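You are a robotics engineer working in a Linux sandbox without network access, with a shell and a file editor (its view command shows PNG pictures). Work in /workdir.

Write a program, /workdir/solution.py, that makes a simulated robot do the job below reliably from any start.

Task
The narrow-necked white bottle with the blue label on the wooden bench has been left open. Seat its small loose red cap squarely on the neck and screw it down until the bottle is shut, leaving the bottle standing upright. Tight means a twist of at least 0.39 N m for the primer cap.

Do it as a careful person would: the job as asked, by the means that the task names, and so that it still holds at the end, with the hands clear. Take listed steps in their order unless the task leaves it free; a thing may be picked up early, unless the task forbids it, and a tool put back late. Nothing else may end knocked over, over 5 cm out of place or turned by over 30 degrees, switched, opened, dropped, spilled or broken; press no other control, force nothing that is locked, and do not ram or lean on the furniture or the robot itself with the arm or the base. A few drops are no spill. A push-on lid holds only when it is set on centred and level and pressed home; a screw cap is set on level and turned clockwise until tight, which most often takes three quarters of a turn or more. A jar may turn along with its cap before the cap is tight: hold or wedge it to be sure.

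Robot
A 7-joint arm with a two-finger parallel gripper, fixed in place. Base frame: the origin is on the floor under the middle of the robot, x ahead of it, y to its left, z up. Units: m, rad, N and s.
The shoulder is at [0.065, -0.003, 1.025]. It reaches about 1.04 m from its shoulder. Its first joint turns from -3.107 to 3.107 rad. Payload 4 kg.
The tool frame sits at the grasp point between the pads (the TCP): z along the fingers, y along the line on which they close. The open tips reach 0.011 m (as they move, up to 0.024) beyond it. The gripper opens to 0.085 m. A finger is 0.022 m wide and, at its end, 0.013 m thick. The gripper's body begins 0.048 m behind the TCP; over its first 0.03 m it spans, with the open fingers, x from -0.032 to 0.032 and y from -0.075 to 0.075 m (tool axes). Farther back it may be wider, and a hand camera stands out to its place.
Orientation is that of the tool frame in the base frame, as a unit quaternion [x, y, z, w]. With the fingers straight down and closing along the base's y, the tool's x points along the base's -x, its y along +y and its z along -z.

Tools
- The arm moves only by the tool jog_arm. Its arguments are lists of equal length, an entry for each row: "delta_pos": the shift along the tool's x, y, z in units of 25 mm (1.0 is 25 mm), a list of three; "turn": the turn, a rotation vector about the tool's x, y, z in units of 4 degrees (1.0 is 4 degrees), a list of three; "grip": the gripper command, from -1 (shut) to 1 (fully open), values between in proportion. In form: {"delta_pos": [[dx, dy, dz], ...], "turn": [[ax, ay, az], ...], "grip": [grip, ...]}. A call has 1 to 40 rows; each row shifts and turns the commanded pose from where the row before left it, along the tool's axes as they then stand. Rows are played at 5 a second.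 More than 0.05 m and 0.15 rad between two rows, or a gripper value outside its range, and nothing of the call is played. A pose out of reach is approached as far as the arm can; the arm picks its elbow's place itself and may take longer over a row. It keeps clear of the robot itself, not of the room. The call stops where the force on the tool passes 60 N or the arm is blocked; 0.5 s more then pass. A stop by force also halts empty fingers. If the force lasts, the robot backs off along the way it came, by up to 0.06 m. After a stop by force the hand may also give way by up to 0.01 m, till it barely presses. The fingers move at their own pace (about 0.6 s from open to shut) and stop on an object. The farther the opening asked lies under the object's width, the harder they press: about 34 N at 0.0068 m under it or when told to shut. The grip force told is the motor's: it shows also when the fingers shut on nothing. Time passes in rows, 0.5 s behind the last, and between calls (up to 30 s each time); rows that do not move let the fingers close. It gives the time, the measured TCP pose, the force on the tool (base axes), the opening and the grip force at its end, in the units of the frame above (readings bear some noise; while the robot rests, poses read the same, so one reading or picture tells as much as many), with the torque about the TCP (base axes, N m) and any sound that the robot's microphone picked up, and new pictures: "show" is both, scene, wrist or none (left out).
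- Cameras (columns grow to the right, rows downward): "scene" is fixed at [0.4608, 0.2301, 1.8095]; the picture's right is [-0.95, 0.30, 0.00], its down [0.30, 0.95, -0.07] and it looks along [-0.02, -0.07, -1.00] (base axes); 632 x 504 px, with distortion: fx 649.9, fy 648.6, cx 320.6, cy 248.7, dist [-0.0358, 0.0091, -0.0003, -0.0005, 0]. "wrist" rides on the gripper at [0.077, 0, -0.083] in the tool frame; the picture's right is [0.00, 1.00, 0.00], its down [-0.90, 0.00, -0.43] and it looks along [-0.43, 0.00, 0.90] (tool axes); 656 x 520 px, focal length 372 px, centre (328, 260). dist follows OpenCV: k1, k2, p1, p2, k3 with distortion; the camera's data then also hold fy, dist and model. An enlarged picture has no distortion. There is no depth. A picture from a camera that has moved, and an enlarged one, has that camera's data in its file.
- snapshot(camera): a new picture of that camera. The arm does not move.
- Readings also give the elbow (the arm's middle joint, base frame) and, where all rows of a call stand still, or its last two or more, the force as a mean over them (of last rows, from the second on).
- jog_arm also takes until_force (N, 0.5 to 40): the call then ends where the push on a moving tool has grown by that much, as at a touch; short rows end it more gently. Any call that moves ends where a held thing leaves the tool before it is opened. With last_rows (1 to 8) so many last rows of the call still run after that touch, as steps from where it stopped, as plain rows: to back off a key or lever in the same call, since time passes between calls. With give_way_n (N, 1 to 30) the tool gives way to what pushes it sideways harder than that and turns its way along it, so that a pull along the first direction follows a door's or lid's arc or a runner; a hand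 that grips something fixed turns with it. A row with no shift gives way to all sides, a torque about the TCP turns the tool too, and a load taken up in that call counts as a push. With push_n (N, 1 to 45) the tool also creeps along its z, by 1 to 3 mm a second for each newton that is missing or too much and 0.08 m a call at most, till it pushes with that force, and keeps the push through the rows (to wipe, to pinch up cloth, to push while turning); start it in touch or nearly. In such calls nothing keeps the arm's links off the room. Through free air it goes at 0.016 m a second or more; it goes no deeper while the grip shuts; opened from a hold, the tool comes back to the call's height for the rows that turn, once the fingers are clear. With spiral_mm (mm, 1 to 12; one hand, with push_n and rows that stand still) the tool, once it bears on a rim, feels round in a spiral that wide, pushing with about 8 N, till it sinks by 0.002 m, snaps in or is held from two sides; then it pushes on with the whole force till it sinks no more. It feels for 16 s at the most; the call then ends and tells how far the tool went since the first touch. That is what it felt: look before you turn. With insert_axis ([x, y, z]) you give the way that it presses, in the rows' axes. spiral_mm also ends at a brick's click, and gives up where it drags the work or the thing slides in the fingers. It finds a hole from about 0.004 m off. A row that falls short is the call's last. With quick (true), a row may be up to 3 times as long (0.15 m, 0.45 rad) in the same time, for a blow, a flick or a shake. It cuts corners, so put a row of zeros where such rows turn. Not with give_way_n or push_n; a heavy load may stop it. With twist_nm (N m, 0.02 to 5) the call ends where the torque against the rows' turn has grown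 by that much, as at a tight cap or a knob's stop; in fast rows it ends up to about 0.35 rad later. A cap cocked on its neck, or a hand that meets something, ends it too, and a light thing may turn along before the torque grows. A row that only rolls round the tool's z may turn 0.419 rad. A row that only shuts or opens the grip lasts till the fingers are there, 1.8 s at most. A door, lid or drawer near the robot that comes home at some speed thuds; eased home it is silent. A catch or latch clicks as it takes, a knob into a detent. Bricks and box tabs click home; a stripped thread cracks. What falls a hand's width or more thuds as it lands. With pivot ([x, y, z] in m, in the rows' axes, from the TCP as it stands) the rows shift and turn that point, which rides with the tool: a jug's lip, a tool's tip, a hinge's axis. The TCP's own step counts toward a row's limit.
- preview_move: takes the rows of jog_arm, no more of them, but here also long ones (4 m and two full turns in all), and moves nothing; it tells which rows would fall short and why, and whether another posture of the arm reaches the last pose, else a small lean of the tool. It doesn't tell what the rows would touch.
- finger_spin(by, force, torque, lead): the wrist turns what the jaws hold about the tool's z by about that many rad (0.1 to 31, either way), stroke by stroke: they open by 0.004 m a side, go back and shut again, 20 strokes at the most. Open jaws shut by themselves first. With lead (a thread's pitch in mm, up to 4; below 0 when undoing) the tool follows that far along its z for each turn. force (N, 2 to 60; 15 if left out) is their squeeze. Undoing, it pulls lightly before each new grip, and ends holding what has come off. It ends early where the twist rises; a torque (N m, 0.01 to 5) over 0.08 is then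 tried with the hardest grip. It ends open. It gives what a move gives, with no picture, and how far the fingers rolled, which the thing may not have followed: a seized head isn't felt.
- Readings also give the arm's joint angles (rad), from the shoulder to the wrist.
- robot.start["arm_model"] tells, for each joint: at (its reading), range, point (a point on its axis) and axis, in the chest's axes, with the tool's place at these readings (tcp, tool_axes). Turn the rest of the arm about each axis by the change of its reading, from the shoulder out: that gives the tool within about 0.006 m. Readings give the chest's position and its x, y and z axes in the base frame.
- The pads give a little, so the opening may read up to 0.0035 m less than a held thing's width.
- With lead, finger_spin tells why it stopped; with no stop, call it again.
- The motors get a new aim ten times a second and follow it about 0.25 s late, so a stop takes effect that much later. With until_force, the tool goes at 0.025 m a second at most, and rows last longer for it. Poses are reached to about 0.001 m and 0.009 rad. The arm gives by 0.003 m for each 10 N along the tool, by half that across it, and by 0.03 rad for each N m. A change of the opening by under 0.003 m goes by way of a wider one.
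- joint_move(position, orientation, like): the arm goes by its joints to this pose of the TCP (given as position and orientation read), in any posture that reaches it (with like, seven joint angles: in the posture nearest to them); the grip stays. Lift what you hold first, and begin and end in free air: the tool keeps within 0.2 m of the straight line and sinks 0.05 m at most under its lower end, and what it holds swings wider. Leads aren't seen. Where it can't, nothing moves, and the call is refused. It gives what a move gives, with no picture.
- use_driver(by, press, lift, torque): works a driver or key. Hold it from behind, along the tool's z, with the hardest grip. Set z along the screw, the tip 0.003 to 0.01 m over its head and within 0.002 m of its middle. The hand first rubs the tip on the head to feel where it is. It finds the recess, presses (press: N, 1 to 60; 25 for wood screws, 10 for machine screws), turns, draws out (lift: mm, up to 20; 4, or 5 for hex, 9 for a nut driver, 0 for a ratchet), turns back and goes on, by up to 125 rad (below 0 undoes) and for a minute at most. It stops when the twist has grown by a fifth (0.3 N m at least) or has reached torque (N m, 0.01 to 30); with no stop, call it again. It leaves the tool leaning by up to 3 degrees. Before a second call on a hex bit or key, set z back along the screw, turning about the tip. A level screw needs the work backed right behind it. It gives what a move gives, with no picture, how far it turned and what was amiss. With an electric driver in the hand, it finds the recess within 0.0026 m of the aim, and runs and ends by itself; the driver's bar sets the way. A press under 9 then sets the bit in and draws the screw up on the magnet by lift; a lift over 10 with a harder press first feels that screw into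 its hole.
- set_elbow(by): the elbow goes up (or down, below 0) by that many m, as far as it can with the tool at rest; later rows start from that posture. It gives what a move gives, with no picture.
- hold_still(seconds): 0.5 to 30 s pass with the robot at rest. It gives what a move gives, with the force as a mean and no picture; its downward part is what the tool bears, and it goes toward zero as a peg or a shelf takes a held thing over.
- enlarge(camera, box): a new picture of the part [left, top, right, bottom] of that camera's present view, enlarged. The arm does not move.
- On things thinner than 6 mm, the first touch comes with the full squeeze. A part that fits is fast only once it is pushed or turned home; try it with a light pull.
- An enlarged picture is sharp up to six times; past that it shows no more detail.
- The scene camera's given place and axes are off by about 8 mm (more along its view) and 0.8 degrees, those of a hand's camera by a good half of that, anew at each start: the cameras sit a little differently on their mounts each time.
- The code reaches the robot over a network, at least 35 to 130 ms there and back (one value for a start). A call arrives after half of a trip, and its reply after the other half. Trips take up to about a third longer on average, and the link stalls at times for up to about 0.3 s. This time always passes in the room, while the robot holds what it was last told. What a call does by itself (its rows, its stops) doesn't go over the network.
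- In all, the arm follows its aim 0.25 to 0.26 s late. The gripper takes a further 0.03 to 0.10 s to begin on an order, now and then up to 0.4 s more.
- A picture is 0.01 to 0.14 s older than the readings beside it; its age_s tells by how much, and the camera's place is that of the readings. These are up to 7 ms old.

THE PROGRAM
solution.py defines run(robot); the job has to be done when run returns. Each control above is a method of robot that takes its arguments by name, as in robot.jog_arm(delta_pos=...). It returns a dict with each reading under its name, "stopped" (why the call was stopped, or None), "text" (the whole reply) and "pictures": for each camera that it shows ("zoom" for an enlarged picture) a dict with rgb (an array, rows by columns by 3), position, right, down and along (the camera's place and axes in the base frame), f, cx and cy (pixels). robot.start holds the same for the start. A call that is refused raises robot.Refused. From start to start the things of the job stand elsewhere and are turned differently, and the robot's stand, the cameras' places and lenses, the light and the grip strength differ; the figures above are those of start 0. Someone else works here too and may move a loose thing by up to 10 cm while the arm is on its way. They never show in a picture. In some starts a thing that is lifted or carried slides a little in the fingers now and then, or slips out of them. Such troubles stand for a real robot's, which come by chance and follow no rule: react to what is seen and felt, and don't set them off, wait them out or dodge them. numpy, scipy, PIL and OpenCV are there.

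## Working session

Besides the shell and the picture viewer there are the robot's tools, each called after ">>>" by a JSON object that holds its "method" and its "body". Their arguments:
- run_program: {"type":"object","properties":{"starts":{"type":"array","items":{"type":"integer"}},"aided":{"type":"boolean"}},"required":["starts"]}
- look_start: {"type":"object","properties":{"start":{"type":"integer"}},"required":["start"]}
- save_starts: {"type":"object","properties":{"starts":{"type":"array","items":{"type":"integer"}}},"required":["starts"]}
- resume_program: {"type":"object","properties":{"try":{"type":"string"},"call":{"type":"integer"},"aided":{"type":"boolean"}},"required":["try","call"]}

Start 0 reads:
time: 0.0
position: [0.2488, 0.2823, 1.2043]
orientation: [0.0, 1.0, 0.001, 0.001]
ft_force: [-0.4, -0.3, 0.5]
wrist_torque: [0.02, 0.01, 0.0]
width: 0.085
grasp_force: 0.0
joint angles: [1.063, 0.075, 0.096, 1.272, -0.007, 1.792, 2.175]
elbow: [0.0816, 0.0255, 1.444]
chest position: [0.0001, 0.0, 1.0245]
chest axes: [[1.0, 0.0004, 0.0], [-0.0004, 1.0, 0.0], [0.0, 0.0, 1.0]]
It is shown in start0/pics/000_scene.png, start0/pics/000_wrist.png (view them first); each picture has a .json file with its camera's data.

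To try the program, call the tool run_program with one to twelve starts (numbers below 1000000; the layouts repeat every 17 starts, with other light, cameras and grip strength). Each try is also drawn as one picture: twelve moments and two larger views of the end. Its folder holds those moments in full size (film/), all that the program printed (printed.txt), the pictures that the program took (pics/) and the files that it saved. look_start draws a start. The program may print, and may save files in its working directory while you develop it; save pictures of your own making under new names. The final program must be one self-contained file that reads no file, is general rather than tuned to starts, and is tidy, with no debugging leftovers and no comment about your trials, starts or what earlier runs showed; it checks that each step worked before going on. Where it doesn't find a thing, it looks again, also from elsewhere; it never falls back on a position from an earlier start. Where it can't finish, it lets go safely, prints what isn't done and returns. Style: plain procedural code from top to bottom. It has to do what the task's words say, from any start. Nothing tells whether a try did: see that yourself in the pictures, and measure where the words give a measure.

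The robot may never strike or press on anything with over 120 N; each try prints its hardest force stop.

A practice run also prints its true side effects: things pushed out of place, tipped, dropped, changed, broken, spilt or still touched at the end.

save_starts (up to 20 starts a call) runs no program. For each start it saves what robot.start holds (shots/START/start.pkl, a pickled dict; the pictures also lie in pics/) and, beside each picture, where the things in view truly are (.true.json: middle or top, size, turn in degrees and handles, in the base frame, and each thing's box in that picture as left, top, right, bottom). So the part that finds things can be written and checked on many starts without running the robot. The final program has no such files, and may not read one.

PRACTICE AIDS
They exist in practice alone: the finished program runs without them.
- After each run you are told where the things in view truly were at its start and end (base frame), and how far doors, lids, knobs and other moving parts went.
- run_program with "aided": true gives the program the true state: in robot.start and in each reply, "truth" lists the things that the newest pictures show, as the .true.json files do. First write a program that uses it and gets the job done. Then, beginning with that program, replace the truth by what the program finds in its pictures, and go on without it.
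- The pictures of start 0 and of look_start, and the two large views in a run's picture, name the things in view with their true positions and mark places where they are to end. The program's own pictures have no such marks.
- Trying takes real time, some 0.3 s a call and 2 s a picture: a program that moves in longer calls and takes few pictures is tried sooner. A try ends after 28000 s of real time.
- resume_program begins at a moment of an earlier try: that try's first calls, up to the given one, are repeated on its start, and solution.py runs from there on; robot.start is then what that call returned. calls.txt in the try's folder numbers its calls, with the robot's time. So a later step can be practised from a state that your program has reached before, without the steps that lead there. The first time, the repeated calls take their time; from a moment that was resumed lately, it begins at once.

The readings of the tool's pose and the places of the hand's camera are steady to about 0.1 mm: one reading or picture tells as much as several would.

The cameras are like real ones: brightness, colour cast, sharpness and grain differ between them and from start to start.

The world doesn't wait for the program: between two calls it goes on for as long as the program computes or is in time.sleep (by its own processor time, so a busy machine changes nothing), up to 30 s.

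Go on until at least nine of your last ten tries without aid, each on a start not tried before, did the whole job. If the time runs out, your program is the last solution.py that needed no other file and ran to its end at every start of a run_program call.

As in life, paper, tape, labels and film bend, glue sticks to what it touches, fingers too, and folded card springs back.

```bash
cd /workdir; ls -laR . | head -50; cat start0/pics/*.json; python3 -c "import cv2, scipy, numpy; print(cv2.__version__, scipy.__version__, numpy.__version__)"; nproc; free -g
```

```text
.:
total 16
drwxr-xr-x  4 agent agent 4096 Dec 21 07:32 .
drwxr-xr-x 22 root  root  4096 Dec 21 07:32 ..
drwxr-xr-x  2 agent agent 4096 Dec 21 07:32 pics
drwxr-xr-x  3 agent agent 4096 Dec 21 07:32 start0

./pics:
total 8
drwxr-xr-x 2 agent agent 4096 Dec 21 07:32 .
drwxr-xr-x 4 agent agent 4096 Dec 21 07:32 ..

./start0:
total 12
drwxr-xr-x 3 agent agent 4096 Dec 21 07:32 .
drwxr-xr-x 4 agent agent 4096 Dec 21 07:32 ..
drwxr-xr-x 2 agent agent 4096 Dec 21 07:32 pics

./start0/pics:
total 800
drwxr-xr-x 2 agent agent   4096 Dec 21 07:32 .
drwxr-xr-x 3 agent agent   4096 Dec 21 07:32 ..
-rw-r--r-- 1 agent agent    277 Jan  1  1970 000_scene.json
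-rw-r--r-- 1 agent agent 381353 Jan  1  1970 000_scene.png
-rw-r--r-- 1 agent agent    194 Jan  1  1970 000_wrist.json
-rw-r--r-- 1 agent agent 417349 Jan  1  1970 000_wrist.png
{"position": [0.4608, 0.2301, 1.8095], "right": [-0.9547, 0.2976, 0.0], "down": [0.2968, 0.952, -0.0748], "along": [-0.0223, -0.0714, -0.9972], "f": 649.9, "cx": 320.6, "cy": 248.7, "fy": 648.6, "dist": [-0.0358, 0.0091, -0.0003, -0.0005, 0], "model": "radial", "age_s": 0.089}{"position": [0.1716, 0.2821, 1.2868], "right": [-0.0003, 1.0, 0.0017], "down": [0.903, -0.0005, 0.4297], "along": [0.4297, 0.0018, -0.903], "f": 372.2, "cx": 328.0, "cy": 260.0, "age_s": 0.069}4.12.0 1.16.1 2.3.5
2
               total        used        free      shared  buff/cache   available
Mem:               3           0           3           0           0           3
Swap:              0           0           0
```

View /workdir/start0/pics/000_scene.png

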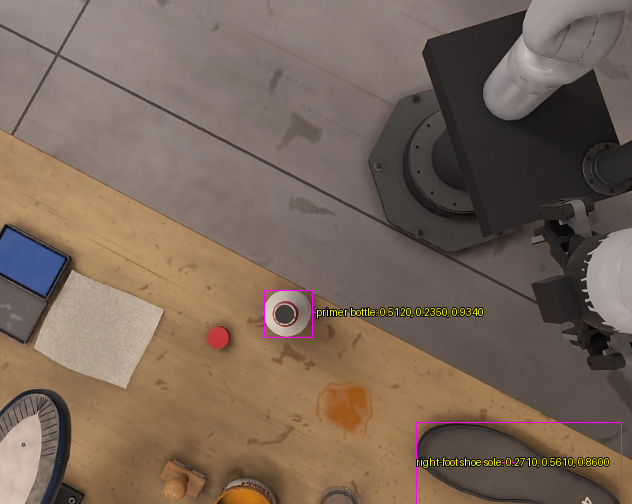

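View /workdir/start0/pics/000_wrist.png

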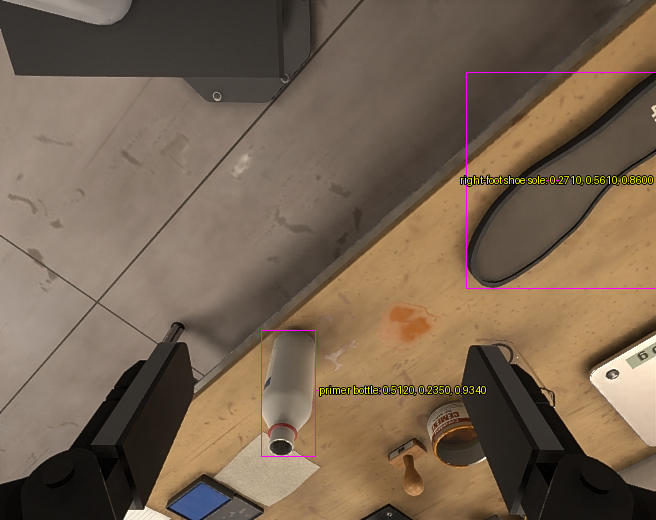

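>>> {"method": "save_starts", "body": {"starts": [0,1,2,3,4,5,6,7,8,9,10,11,12,13,14,15,16]}}

```text
shots/0: start.pkl, pics/000_scene.true.json, pics/000_wrist.true.json
shots/1: start.pkl, pics/000_scene.true.json, pics/000_wrist.true.json
shots/2: start.pkl, pics/000_scene.true.json, pics/000_wrist.true.json
shots/3: start.pkl, pics/000_scene.true.json, pics/000_wrist.true.json
shots/4: start.pkl, pics/000_scene.true.json, pics/000_wrist.true.json
shots/5: start.pkl, pics/000_scene.true.json, pics/000_wrist.true.json
shots/6: start.pkl, pics/000_scene.true.json, pics/000_wrist.true.json
shots/7: start.pkl, pics/000_scene.true.json, pics/000_wrist.true.json
shots/8: start.pkl, pics/000_scene.true.json, pics/000_wrist.true.json
shots/9: start.pkl, pics/000_scene.true.json, pics/000_wrist.true.json
shots/10: start.pkl, pics/000_scene.true.json, pics/000_wrist.true.json
shots/11: start.pkl, pics/000_scene.true.json, pics/000_wrist.true.json
shots/12: start.pkl, pics/000_scene.true.json, pics/000_wrist.true.json
shots/13: start.pkl, pics/000_scene.true.json, pics/000_wrist.true.json
shots/14: start.pkl, pics/000_scene.true.json, pics/000_wrist.true.json
shots/15: start.pkl, pics/000_scene.true.json, pics/000_wrist.true.json
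shots/16: start.pkl, pics/000_scene.true.json, pics/000_wrist.true.json
```

```bash
cd /workdir; ls shots/0 shots/0/pics; cat shots/0/pics/*.true.json; python3 -c "
import pickle,pprint
s=pickle.load(open('shots/0/start.pkl','rb'))
for k,v in s.items():
    if k=='pictures':
        for c,p in v.items():
            print(c,{a:(b.shape if a=='rgb' else b) for a,b in p.items()})
    else: print(k,v)
"
for i in $(seq 0 16); do echo $i; python3 -c "
import json,pickle
s=pickle.load(open('shots/$i/start.pkl','rb'))
print(s['position'],s['orientation'],s['pictures']['scene']['position'],s['pictures']['scene']['along'],s['pictures']['scene']['f'],s['pictures']['wrist']['f'], s['chest_position'] if 'chest_position' in s else '')
print(json.load(open('shots/$i/pics/000_scene.true.json')))
"; done
```

```text
shots/0:
pics
start.pkl

shots/0/pics:
000_scene.json
000_scene.png
000_scene.true.json
000_wrist.json
000_wrist.png
000_wrist.true.json
{"time_s": 0.0, "things": [{"name": "primer bottle", "centre": [0.512, 0.235, 0.934], "size": [0.06, 0.06, 0.168], "yaw": 42.0, "tilt": 0, "foot_top_z": [0.85, 1.018], "box": [264, 290, 312, 337]}, {"name": "right-foot shoe sole", "centre": [0.271, 0.561, 0.86], "size": [0.302, 0.1, 0.02], "yaw": -42.0, "tilt": 0, "foot_top_z": [0.85, 0.87], "box": [416, 422, 621, 507]}]}{"time_s": 0.0, "things": [{"name": "primer bottle", "centre": [0.512, 0.235, 0.934], "size": [0.06, 0.06, 0.168], "yaw": 42.0, "tilt": 0, "foot_top_z": [0.85, 1.018], "box": [261, 330, 315, 456]}, {"name": "right-foot shoe sole", "centre": [0.271, 0.561, 0.86], "size": [0.302, 0.1, 0.02], "yaw": -42.0, "tilt": 0, "foot_top_z": [0.85, 0.87], "box": [466, 72, 656, 288]}]}stopped None
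text time: 0.0
position: [0.2488, 0.2823, 1.2043]
orientation: [0.0, 1.0, 0.001, 0.001]
ft_force: [-0.4, -0.3, 0.5]
wrist_torque: [0.02, 0.01, 0.0]
width: 0.085
grasp_force: 0.0
joint angles: [1.063, 0.075, 0.096, 1.272, -0.007, 1.792, 2.175]
elbow: [0.0816, 0.0255, 1.444]
chest position: [0.0001, 0.0, 1.0245]
chest axes: [[1.0, 0.0004, 0.0], [-0.0004, 1.0, 0.0], [0.0, 0.0, 1.0]]
time 0.0
position [0.2488, 0.2823, 1.2043]
orientation [0.0, 1.0, 0.001, 0.001]
ft_force [-0.4, -0.3, 0.5]
wrist_torque [0.02, 0.01, 0.0]
width 0.085
grasp_force 0.0
joint angles [1.063, 0.075, 0.096, 1.272, -0.007, 1.792, 2.175]
elbow [0.0816, 0.0255, 1.444]
chest position [0.0001, 0.0, 1.0245]
chest axes [[1.0, 0.0004, 0.0], [-0.0004, 1.0, 0.0], [0.0, 0.0, 1.0]]
scene {'position': array([0.4608, 0.2301, 1.8095]), 'right': array([-0.9547,  0.2976,  0.    ]), 'down': array([ 0.2968,  0.952 , -0.0748]), 'along': array([-0.0223, -0.0714, -0.9972]), 'f': 649.9, 'cx': 320.6, 'cy': 248.7, 'fy': 648.6, 'dist': array([-0.0358,  0.0091, -0.0003, -0.0005,  0.    ]), 'model': 'radial', 'age_s': 0.089, 'rgb': (504, 632, 3)}
wrist {'position': array([0.1716, 0.2821, 1.2868]), 'right': array([-3.0e-04,  1.0e+00,  1.7e-03]), 'down': array([ 9.030e-01, -5.000e-04,  4.297e-01]), 'along': array([ 0.4297,  0.0018, -0.903 ]), 'f': 372.2, 'cx': 328.0, 'cy': 260.0, 'age_s': 0.069, 'rgb': (520, 656, 3)}
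arm_model {'at': [1.06221, 0.07487, 0.09634, 1.27304, -0.0075, 1.79193, 2.17398], 'range': [[-3.05433, 3.05433], [-2.19911, 2.19911], [-3.05433, 3.05433], [0.03491, 2.53073], [-3.05433, 3.05433], [-2.04204, 2.04204], [-3.05433, 3.05433]], 'point': [[0.06, 0.0, -0.1284], [0.0647, -0.0026, 0.0], [0.0779, 0.008, 0.2098], [0.0803, 0.0254, 0.4195], [0.1903, 0.1964, 0.4657], [0.2488, 0.2816, 0.4891], [0.2488, 0.282, 0.3217]], 'axis': [[0.0, 0.0, 1.0], [-0.8735, 0.4869, 0.0], [-0.0364, -0.0653, -0.9972], [-0.8227, 0.5684, -0.0072], [-0.553, -0.8032, -0.2215], [-0.8237, 0.567, 0.0002], [-0.0011, -0.0018, 1.0]], 'slides': [False, False, False, False, False, False, False], 'tcp': [0.249, 0.2823, 0.1796], 'tool_axes': [[-1.0, -0.0003, -0.0011], [-0.0003, 1.0, 0.0018], [0.0011, 0.0018, -1.0]]}
0
[0.2488, 0.2823, 1.2043] [0.0, 1.0, 0.001, 0.001] [0.4608 0.2301 1.8095] [-0.0223 -0.0714 -0.9972] 649.9 372.2 
{'time_s': 0.0, 'things': [{'name': 'primer bottle', 'centre': [0.512, 0.235, 0.934], 'size': [0.06, 0.06, 0.168], 'yaw': 42.0, 'tilt': 0, 'foot_top_z': [0.85, 1.018], 'box': [264, 290, 312, 337]}, {'name': 'right-foot shoe sole', 'centre': [0.271, 0.561, 0.86], 'size': [0.302, 0.1, 0.02], 'yaw': -42.0, 'tilt': 0, 'foot_top_z': [0.85, 0.87], 'box': [416, 422, 621, 507]}]}
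1
[0.373, 0.0509, 1.1954] [0.0, 1.0, 0.0, 0.001] [ 0.8711 -1.6337  1.4478] [-0.2357  0.9547 -0.1819] 649.9 372.2 
{'time_s': 0.0, 'things': [{'name': 'primer bottle', 'centre': [0.46, 0.321, 0.934], 'size': [0.06, 0.06, 0.168], 'yaw': -97.0, 'tilt': 0, 'foot_top_z': [0.85, 1.018], 'box': [336, 272, 355, 327]}, {'name': 'primer cap', 'centre': [0.587, 0.205, 0.858], 'size': [0.032, 0.032, 0.016], 'yaw': -45.0, 'tilt': 0, 'foot_top_z': [0.85, 0.866], 'box': [374, 332, 386, 340]}]}
2
[0.0763, 0.3684, 1.154] [0.0, 1.0, 0.0, 0.0] [0.2459 0.9718 1.3601] [ 0.0473 -0.9256 -0.3755] 649.9 372.2 
{'time_s': 0.0, 'things': [{'name': 'primer bottle', 'centre': [0.389, 0.397, 0.934], 'size': [0.06, 0.06, 0.168], 'yaw': 52.0, 'tilt': 0, 'foot_top_z': [0.85, 1.018], 'box': [189, 334, 253, 487]}, {'name': 'right-foot shoe sole', 'centre': [0.2, 0.491, 0.86], 'size': [0.302, 0.1, 0.02], 'yaw': -42.0, 'tilt': 0, 'foot_top_z': [0.85, 0.87], 'box': [275, 448, 434, 507]}]}
3
[0.3606, 0.1087, 1.1889] [0.0, 1.0, 0.001, 0.001] [0.404  0.2423 1.7778] [ 0.0226 -0.1201 -0.9925] 649.9 372.2 
{'time_s': 0.0, 'things': [{'name': 'primer bottle', 'centre': [0.479, 0.202, 0.934], 'size': [0.06, 0.06, 0.168], 'yaw': 89.0, 'tilt': 0, 'foot_top_z': [0.85, 1.018], 'box': [238, 264, 288, 313]}, {'name': 'primer cap', 'centre': [0.622, 0.17, 0.858], 'size': [0.032, 0.032, 0.016], 'yaw': -45.0, 'tilt': 0, 'foot_top_z': [0.85, 0.866], 'box': [164, 242, 187, 265]}]}
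4
[0.4639, 0.0407, 1.1292] [0.0, 1.0, 0.0, 0.0] [ 0.684  -0.4524  1.3655] [-0.3377  0.8603 -0.3818] 649.9 372.2 
{'time_s': 0.0, 'things': [{'name': 'primer bottle', 'centre': [0.513, 0.176, 0.934], 'size': [0.06, 0.06, 0.168], 'yaw': -101.0, 'tilt': 0, 'foot_top_z': [0.85, 1.018], 'box': [354, 301, 409, 443]}, {'name': 'primer cap', 'centre': [0.622, 0.17, 0.858], 'size': [0.032, 0.032, 0.016], 'yaw': -45.0, 'tilt': 0, 'foot_top_z': [0.85, 0.866], 'box': [453, 433, 483, 463]}, {'name': 'wiping rag', 'centre': [0.789, 0.107, 0.851], 'corners': [[0.887, 0.105, 0.851], [0.774, 0.201, 0.851], [0.688, 0.107, 0.852], [0.8, 0.011, 0.854]], 'top_z': 0.854, 'box': [520, 467, 642, 506]}]}
5
[0.3582, 0.1167, 1.2134] [0.0, 1.0, 0.001, 0.001] [0.3313 0.2928 1.8074] [-0.0414 -0.1299 -0.9907] 649.9 372.2 
{'time_s': 0.0, 'things': [{'name': 'primer bottle', 'centre': [0.275, 0.335, 0.934], 'size': [0.06, 0.06, 0.168], 'yaw': -136.0, 'tilt': 0, 'foot_top_z': [0.85, 1.018], 'box': [346, 334, 395, 381]}, {'name': 'primer cap', 'centre': [0.516, 0.205, 0.858], 'size': [0.032, 0.032, 0.016], 'yaw': -45.0, 'tilt': 0, 'foot_top_z': [0.85, 0.866], 'box': [170, 310, 194, 333]}]}
6
[0.4239, 0.0004, 1.129] [0.0, 1.0, 0.0, 0.001] [0.5698 0.286  1.782 ] [-0.1565 -0.1484 -0.9765] 649.9 372.2 
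{'time_s': 0.0, 'things': [{'name': 'primer bottle', 'centre': [0.515, 0.299, 0.934], 'size': [0.06, 0.06, 0.168], 'yaw': -45.0, 'tilt': 0, 'foot_top_z': [0.85, 1.018], 'box': [336, 340, 387, 391]}, {'name': 'primer cap', 'centre': [0.658, 0.205, 0.858], 'size': [0.032, 0.032, 0.016], 'yaw': -45.0, 'tilt': 0, 'foot_top_z': [0.85, 0.866], 'box': [223, 383, 247, 407]}]}
7
[0.2053, 0.3151, 1.165] [0.0, 1.0, 0.0, 0.0] [-0.1952  1.5872  1.3083] [ 0.3643 -0.9201 -0.144 ] 649.9 372.2 
{'time_s': 0.0, 'things': [{'name': 'primer bottle', 'centre': [0.375, 0.297, 0.934], 'size': [0.06, 0.06, 0.168], 'yaw': 97.0, 'tilt': 0, 'foot_top_z': [0.85, 1.018], 'box': [278, 290, 305, 368]}, {'name': 'right-foot shoe sole', 'centre': [0.2, 0.561, 0.86], 'size': [0.302, 0.1, 0.02], 'yaw': -42.0, 'tilt': 0, 'foot_top_z': [0.85, 0.87], 'box': [278, 379, 377, 448]}, {'name': 'measuring beaker', 'centre': [0.384, 0.606, 0.897], 'size': [0.075, 0.071, 0.095], 'yaw': -45.0, 'tilt': 0, 'foot_top_z': [0.85, 0.945]}]}
8
[0.4354, -0.1801, 1.1291] [-0.001, 1.0, 0.001, 0.001] [ 2.1345 -0.8809  1.4487] [-0.8573  0.4806 -0.1843] 649.9 372.2 
{'time_s': 0.0, 'things': [{'name': 'primer bottle', 'centre': [0.55, 0.238, 0.934], 'size': [0.06, 0.06, 0.168], 'yaw': 70.0, 'tilt': 0, 'foot_top_z': [0.85, 1.018], 'box': [376, 266, 396, 323]}, {'name': 'primer cap', 'centre': [0.587, 0.135, 0.858], 'size': [0.032, 0.032, 0.016], 'yaw': -45.0, 'tilt': 0, 'foot_top_z': [0.85, 0.866], 'box': [358, 322, 370, 330]}]}
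9
[0.4484, -0.0521, 1.1291] [0.0, 1.0, 0.0, 0.0] [0.5461 0.3101 1.7581] [-0.1146 -0.1484 -0.9823] 649.9 372.2 
{'time_s': 0.0, 'things': [{'name': 'primer bottle', 'centre': [0.522, 0.338, 0.934], 'size': [0.06, 0.06, 0.168], 'yaw': -144.0, 'tilt': 0, 'foot_top_z': [0.85, 1.018], 'box': [335, 361, 387, 412]}, {'name': 'primer cap', 'centre': [0.622, 0.17, 0.858], 'size': [0.032, 0.032, 0.016], 'yaw': -45.0, 'tilt': 0, 'foot_top_z': [0.85, 0.866], 'box': [212, 318, 237, 343]}]}
10
[0.4718, 0.1928, 1.1289] [-0.001, 1.0, 0.0, 0.0] [ 1.8183 -1.1093  1.391 ] [-0.735   0.6565 -0.1697] 649.9 372.2 
{'time_s': 0.0, 'things': [{'name': 'primer bottle', 'centre': [0.465, 0.219, 0.934], 'size': [0.06, 0.06, 0.168], 'yaw': -84.0, 'tilt': 0, 'foot_top_z': [0.85, 1.018], 'box': [341, 272, 362, 330]}, {'name': 'primer cap', 'centre': [0.551, 0.17, 0.858], 'size': [0.032, 0.032, 0.016], 'yaw': -45.0, 'tilt': 0, 'foot_top_z': [0.85, 0.866], 'box': [354, 331, 366, 339]}, {'name': 'rubber stamp', 'centre': [0.657, 0.347, 0.889], 'size': [0.062, 0.032, 0.078], 'yaw': -45.0, 'tilt': 0, 'foot_top_z': [0.85, 0.928], 'handles': [[0.657, 0.347, 0.911]], 'box': [423, 308, 436, 336]}, {'name': 'cement pot', 'centre': [0.587, 0.417, 0.875], 'size': [0.09, 0.09, 0.05], 'yaw': -45.0, 'tilt': 0, 'foot_top_z': [0.85, 0.9], 'box': [411, 304, 441, 327]}, {'name': 'wiping rag', 'centre': [0.718, 0.107, 0.851], 'corners': [[0.816, 0.105, 0.851], [0.703, 0.201, 0.851], [0.617, 0.107, 0.852], [0.729, 0.011, 0.854]], 'top_z': 0.854, 'box': [361, 346, 417, 364]}, {'name': 'roughed shoe', 'centre': [0.826, 0.285, 0.998], 'size': [0.293, 0.104, 0.141], 'yaw': -135.0, 'tilt': 178, 'foot_top_z': [0.922, 1.073], 'box': [409, 269, 523, 324]}, {'name': 'measuring beaker', 'centre': [0.439, 0.552, 0.897], 'size': [0.075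, 0.071, 0.095], 'yaw': -45.0, 'tilt': 0, 'foot_top_z': [0.85, 0.945], 'box': [407, 279, 427, 309]}]}
11
[0.2417, 0.2887, 1.1864] [0.0, 1.0, 0.001, 0.001] [0.0875 0.8012 1.3777] [ 0.3788 -0.8423 -0.3835] 649.9 372.2 
{'time_s': 0.0, 'things': [{'name': 'primer bottle', 'centre': [0.408, 0.26, 0.934], 'size': [0.06, 0.06, 0.168], 'yaw': 38.0, 'tilt': 0, 'foot_top_z': [0.85, 1.018], 'box': [217, 325, 271, 467]}, {'name': 'right-foot shoe sole', 'centre': [0.235, 0.526, 0.86], 'size': [0.302, 0.1, 0.02], 'yaw': -42.0, 'tilt': 0, 'foot_top_z': [0.85, 0.87]}]}
12
[0.3696, 0.0714, 1.2152] [0.0, 1.0, 0.0, 0.001] [0.2817 0.2883 1.7824] [ 0.0513 -0.114  -0.9922] 649.9 372.2 
{'time_s': 0.0, 'things': [{'name': 'primer bottle', 'centre': [0.335, 0.369, 0.934], 'size': [0.06, 0.06, 0.168], 'yaw': -120.0, 'tilt': 0, 'foot_top_z': [0.85, 1.018], 'box': [230, 348, 284, 399]}, {'name': 'primer cap', 'centre': [0.516, 0.205, 0.858], 'size': [0.032, 0.032, 0.016], 'yaw': -45.0, 'tilt': 0, 'foot_top_z': [0.85, 0.866], 'box': [182, 201, 206, 225]}]}
13
[0.2051, 0.3154, 1.2038] [0.0, 1.0, 0.0, 0.0] [0.4018 0.2477 1.8052] [-0.0223 -0.1117 -0.9935] 649.9 372.2 
{'time_s': 0.0, 'things': [{'name': 'primer bottle', 'centre': [0.459, 0.228, 0.934], 'size': [0.06, 0.06, 0.168], 'yaw': 39.0, 'tilt': 0, 'foot_top_z': [0.85, 1.018], 'box': [252, 286, 300, 331]}, {'name': 'right-foot shoe sole', 'centre': [0.2, 0.561, 0.86], 'size': [0.302, 0.1, 0.02], 'yaw': -42.0, 'tilt': 0, 'foot_top_z': [0.85, 0.87], 'box': [402, 436, 570, 507]}]}
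14
[0.2172, 0.3072, 1.1924] [0.0, 1.0, 0.0, 0.0] [ 1.607  -0.5116  1.3235] [-0.8651  0.471  -0.1723] 649.9 372.2 
{'time_s': 0.0, 'things': [{'name': 'primer bottle', 'centre': [0.346, 0.301, 0.934], 'size': [0.06, 0.06, 0.168], 'yaw': 68.0, 'tilt': 0, 'foot_top_z': [0.85, 1.018], 'box': [355, 264, 381, 337]}, {'name': 'right-foot shoe sole', 'centre': [0.2, 0.491, 0.86], 'size': [0.302, 0.1, 0.02], 'yaw': -42.0, 'tilt': 0, 'foot_top_z': [0.85, 0.87], 'box': [381, 289, 414, 323]}, {'name': 'measuring beaker', 'centre': [0.328, 0.592, 0.897], 'size': [0.075, 0.071, 0.095], 'yaw': -45.0, 'tilt': 0, 'foot_top_z': [0.85, 0.945], 'box': [445, 277, 471, 284]}]}
15
[0.2164, 0.3077, 1.129] [0.0, 1.0, 0.0, 0.0] [ 0.261  -1.6827  1.4223] [ 0.0738  0.983  -0.1683] 649.9 372.2 
{'time_s': 0.0, 'things': [{'name': 'primer bottle', 'centre': [0.47, 0.305, 0.934], 'size': [0.06, 0.06, 0.168], 'yaw': -24.0, 'tilt': 0, 'foot_top_z': [0.85, 1.018], 'box': [328, 282, 347, 337]}, {'name': 'right-foot shoe sole', 'centre': [0.2, 0.491, 0.86], 'size': [0.302, 0.1, 0.02], 'yaw': -42.0, 'tilt': 0, 'foot_top_z': [0.85, 0.87], 'box': [219, 308, 292, 329]}, {'name': 'measuring beaker', 'centre': [0.457, 0.462, 0.897], 'size': [0.075, 0.071, 0.095], 'yaw': -45.0, 'tilt': 0, 'foot_top_z': [0.85, 0.945], 'box': [319, 293, 331, 325]}]}
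16
[0.4333, 0.1536, 1.1804] [0.0, 1.0, 0.0, 0.0] [ 1.6612 -0.4977  1.3015] [-0.8227  0.548  -0.1509] 649.9 372.2 
{'time_s': 0.0, 'things': [{'name': 'primer bottle', 'centre': [0.597, 0.372, 0.934], 'size': [0.06, 0.06, 0.168], 'yaw': -21.0, 'tilt': 0, 'foot_top_z': [0.85, 1.018], 'box': [380, 276, 408, 355]}, {'name': 'primer cap', 'centre': [0.587, 0.276, 0.858], 'size': [0.032, 0.032, 0.016], 'yaw': -45.0, 'tilt': 0, 'foot_top_z': [0.85, 0.866], 'box': [348, 349, 363, 360]}]}
```

```bash
cd /workdir; mkdir -p dev; cat > dev/montage.py <<'E'
import pickle,cv2,numpy as np,sys
for g,rng in enumerate([range(0,6),range(6,12),range(12,17)]):
  for cam in ('scene','wrist'):
    ims=[]
    for i in rng:
        s=pickle.load(open(f'shots/{i}/start.pkl','rb'))
        im=s['pictures'][cam]['rgb'][:,:,::-1].copy()
        cv2.putText(im,str(i),(10,30),0,1,(0,255,0),2)
        ims.append(im)
    while len(ims)<6: ims.append(np.zeros_like(ims[0]))
    cv2.imwrite(f'dev/m_{cam}_{g}.png',np.vstack([np.hstack(ims[:3]),np.hstack(ims[3:])]))
E
python3 dev/montage.py
```

```text
(no output)
```

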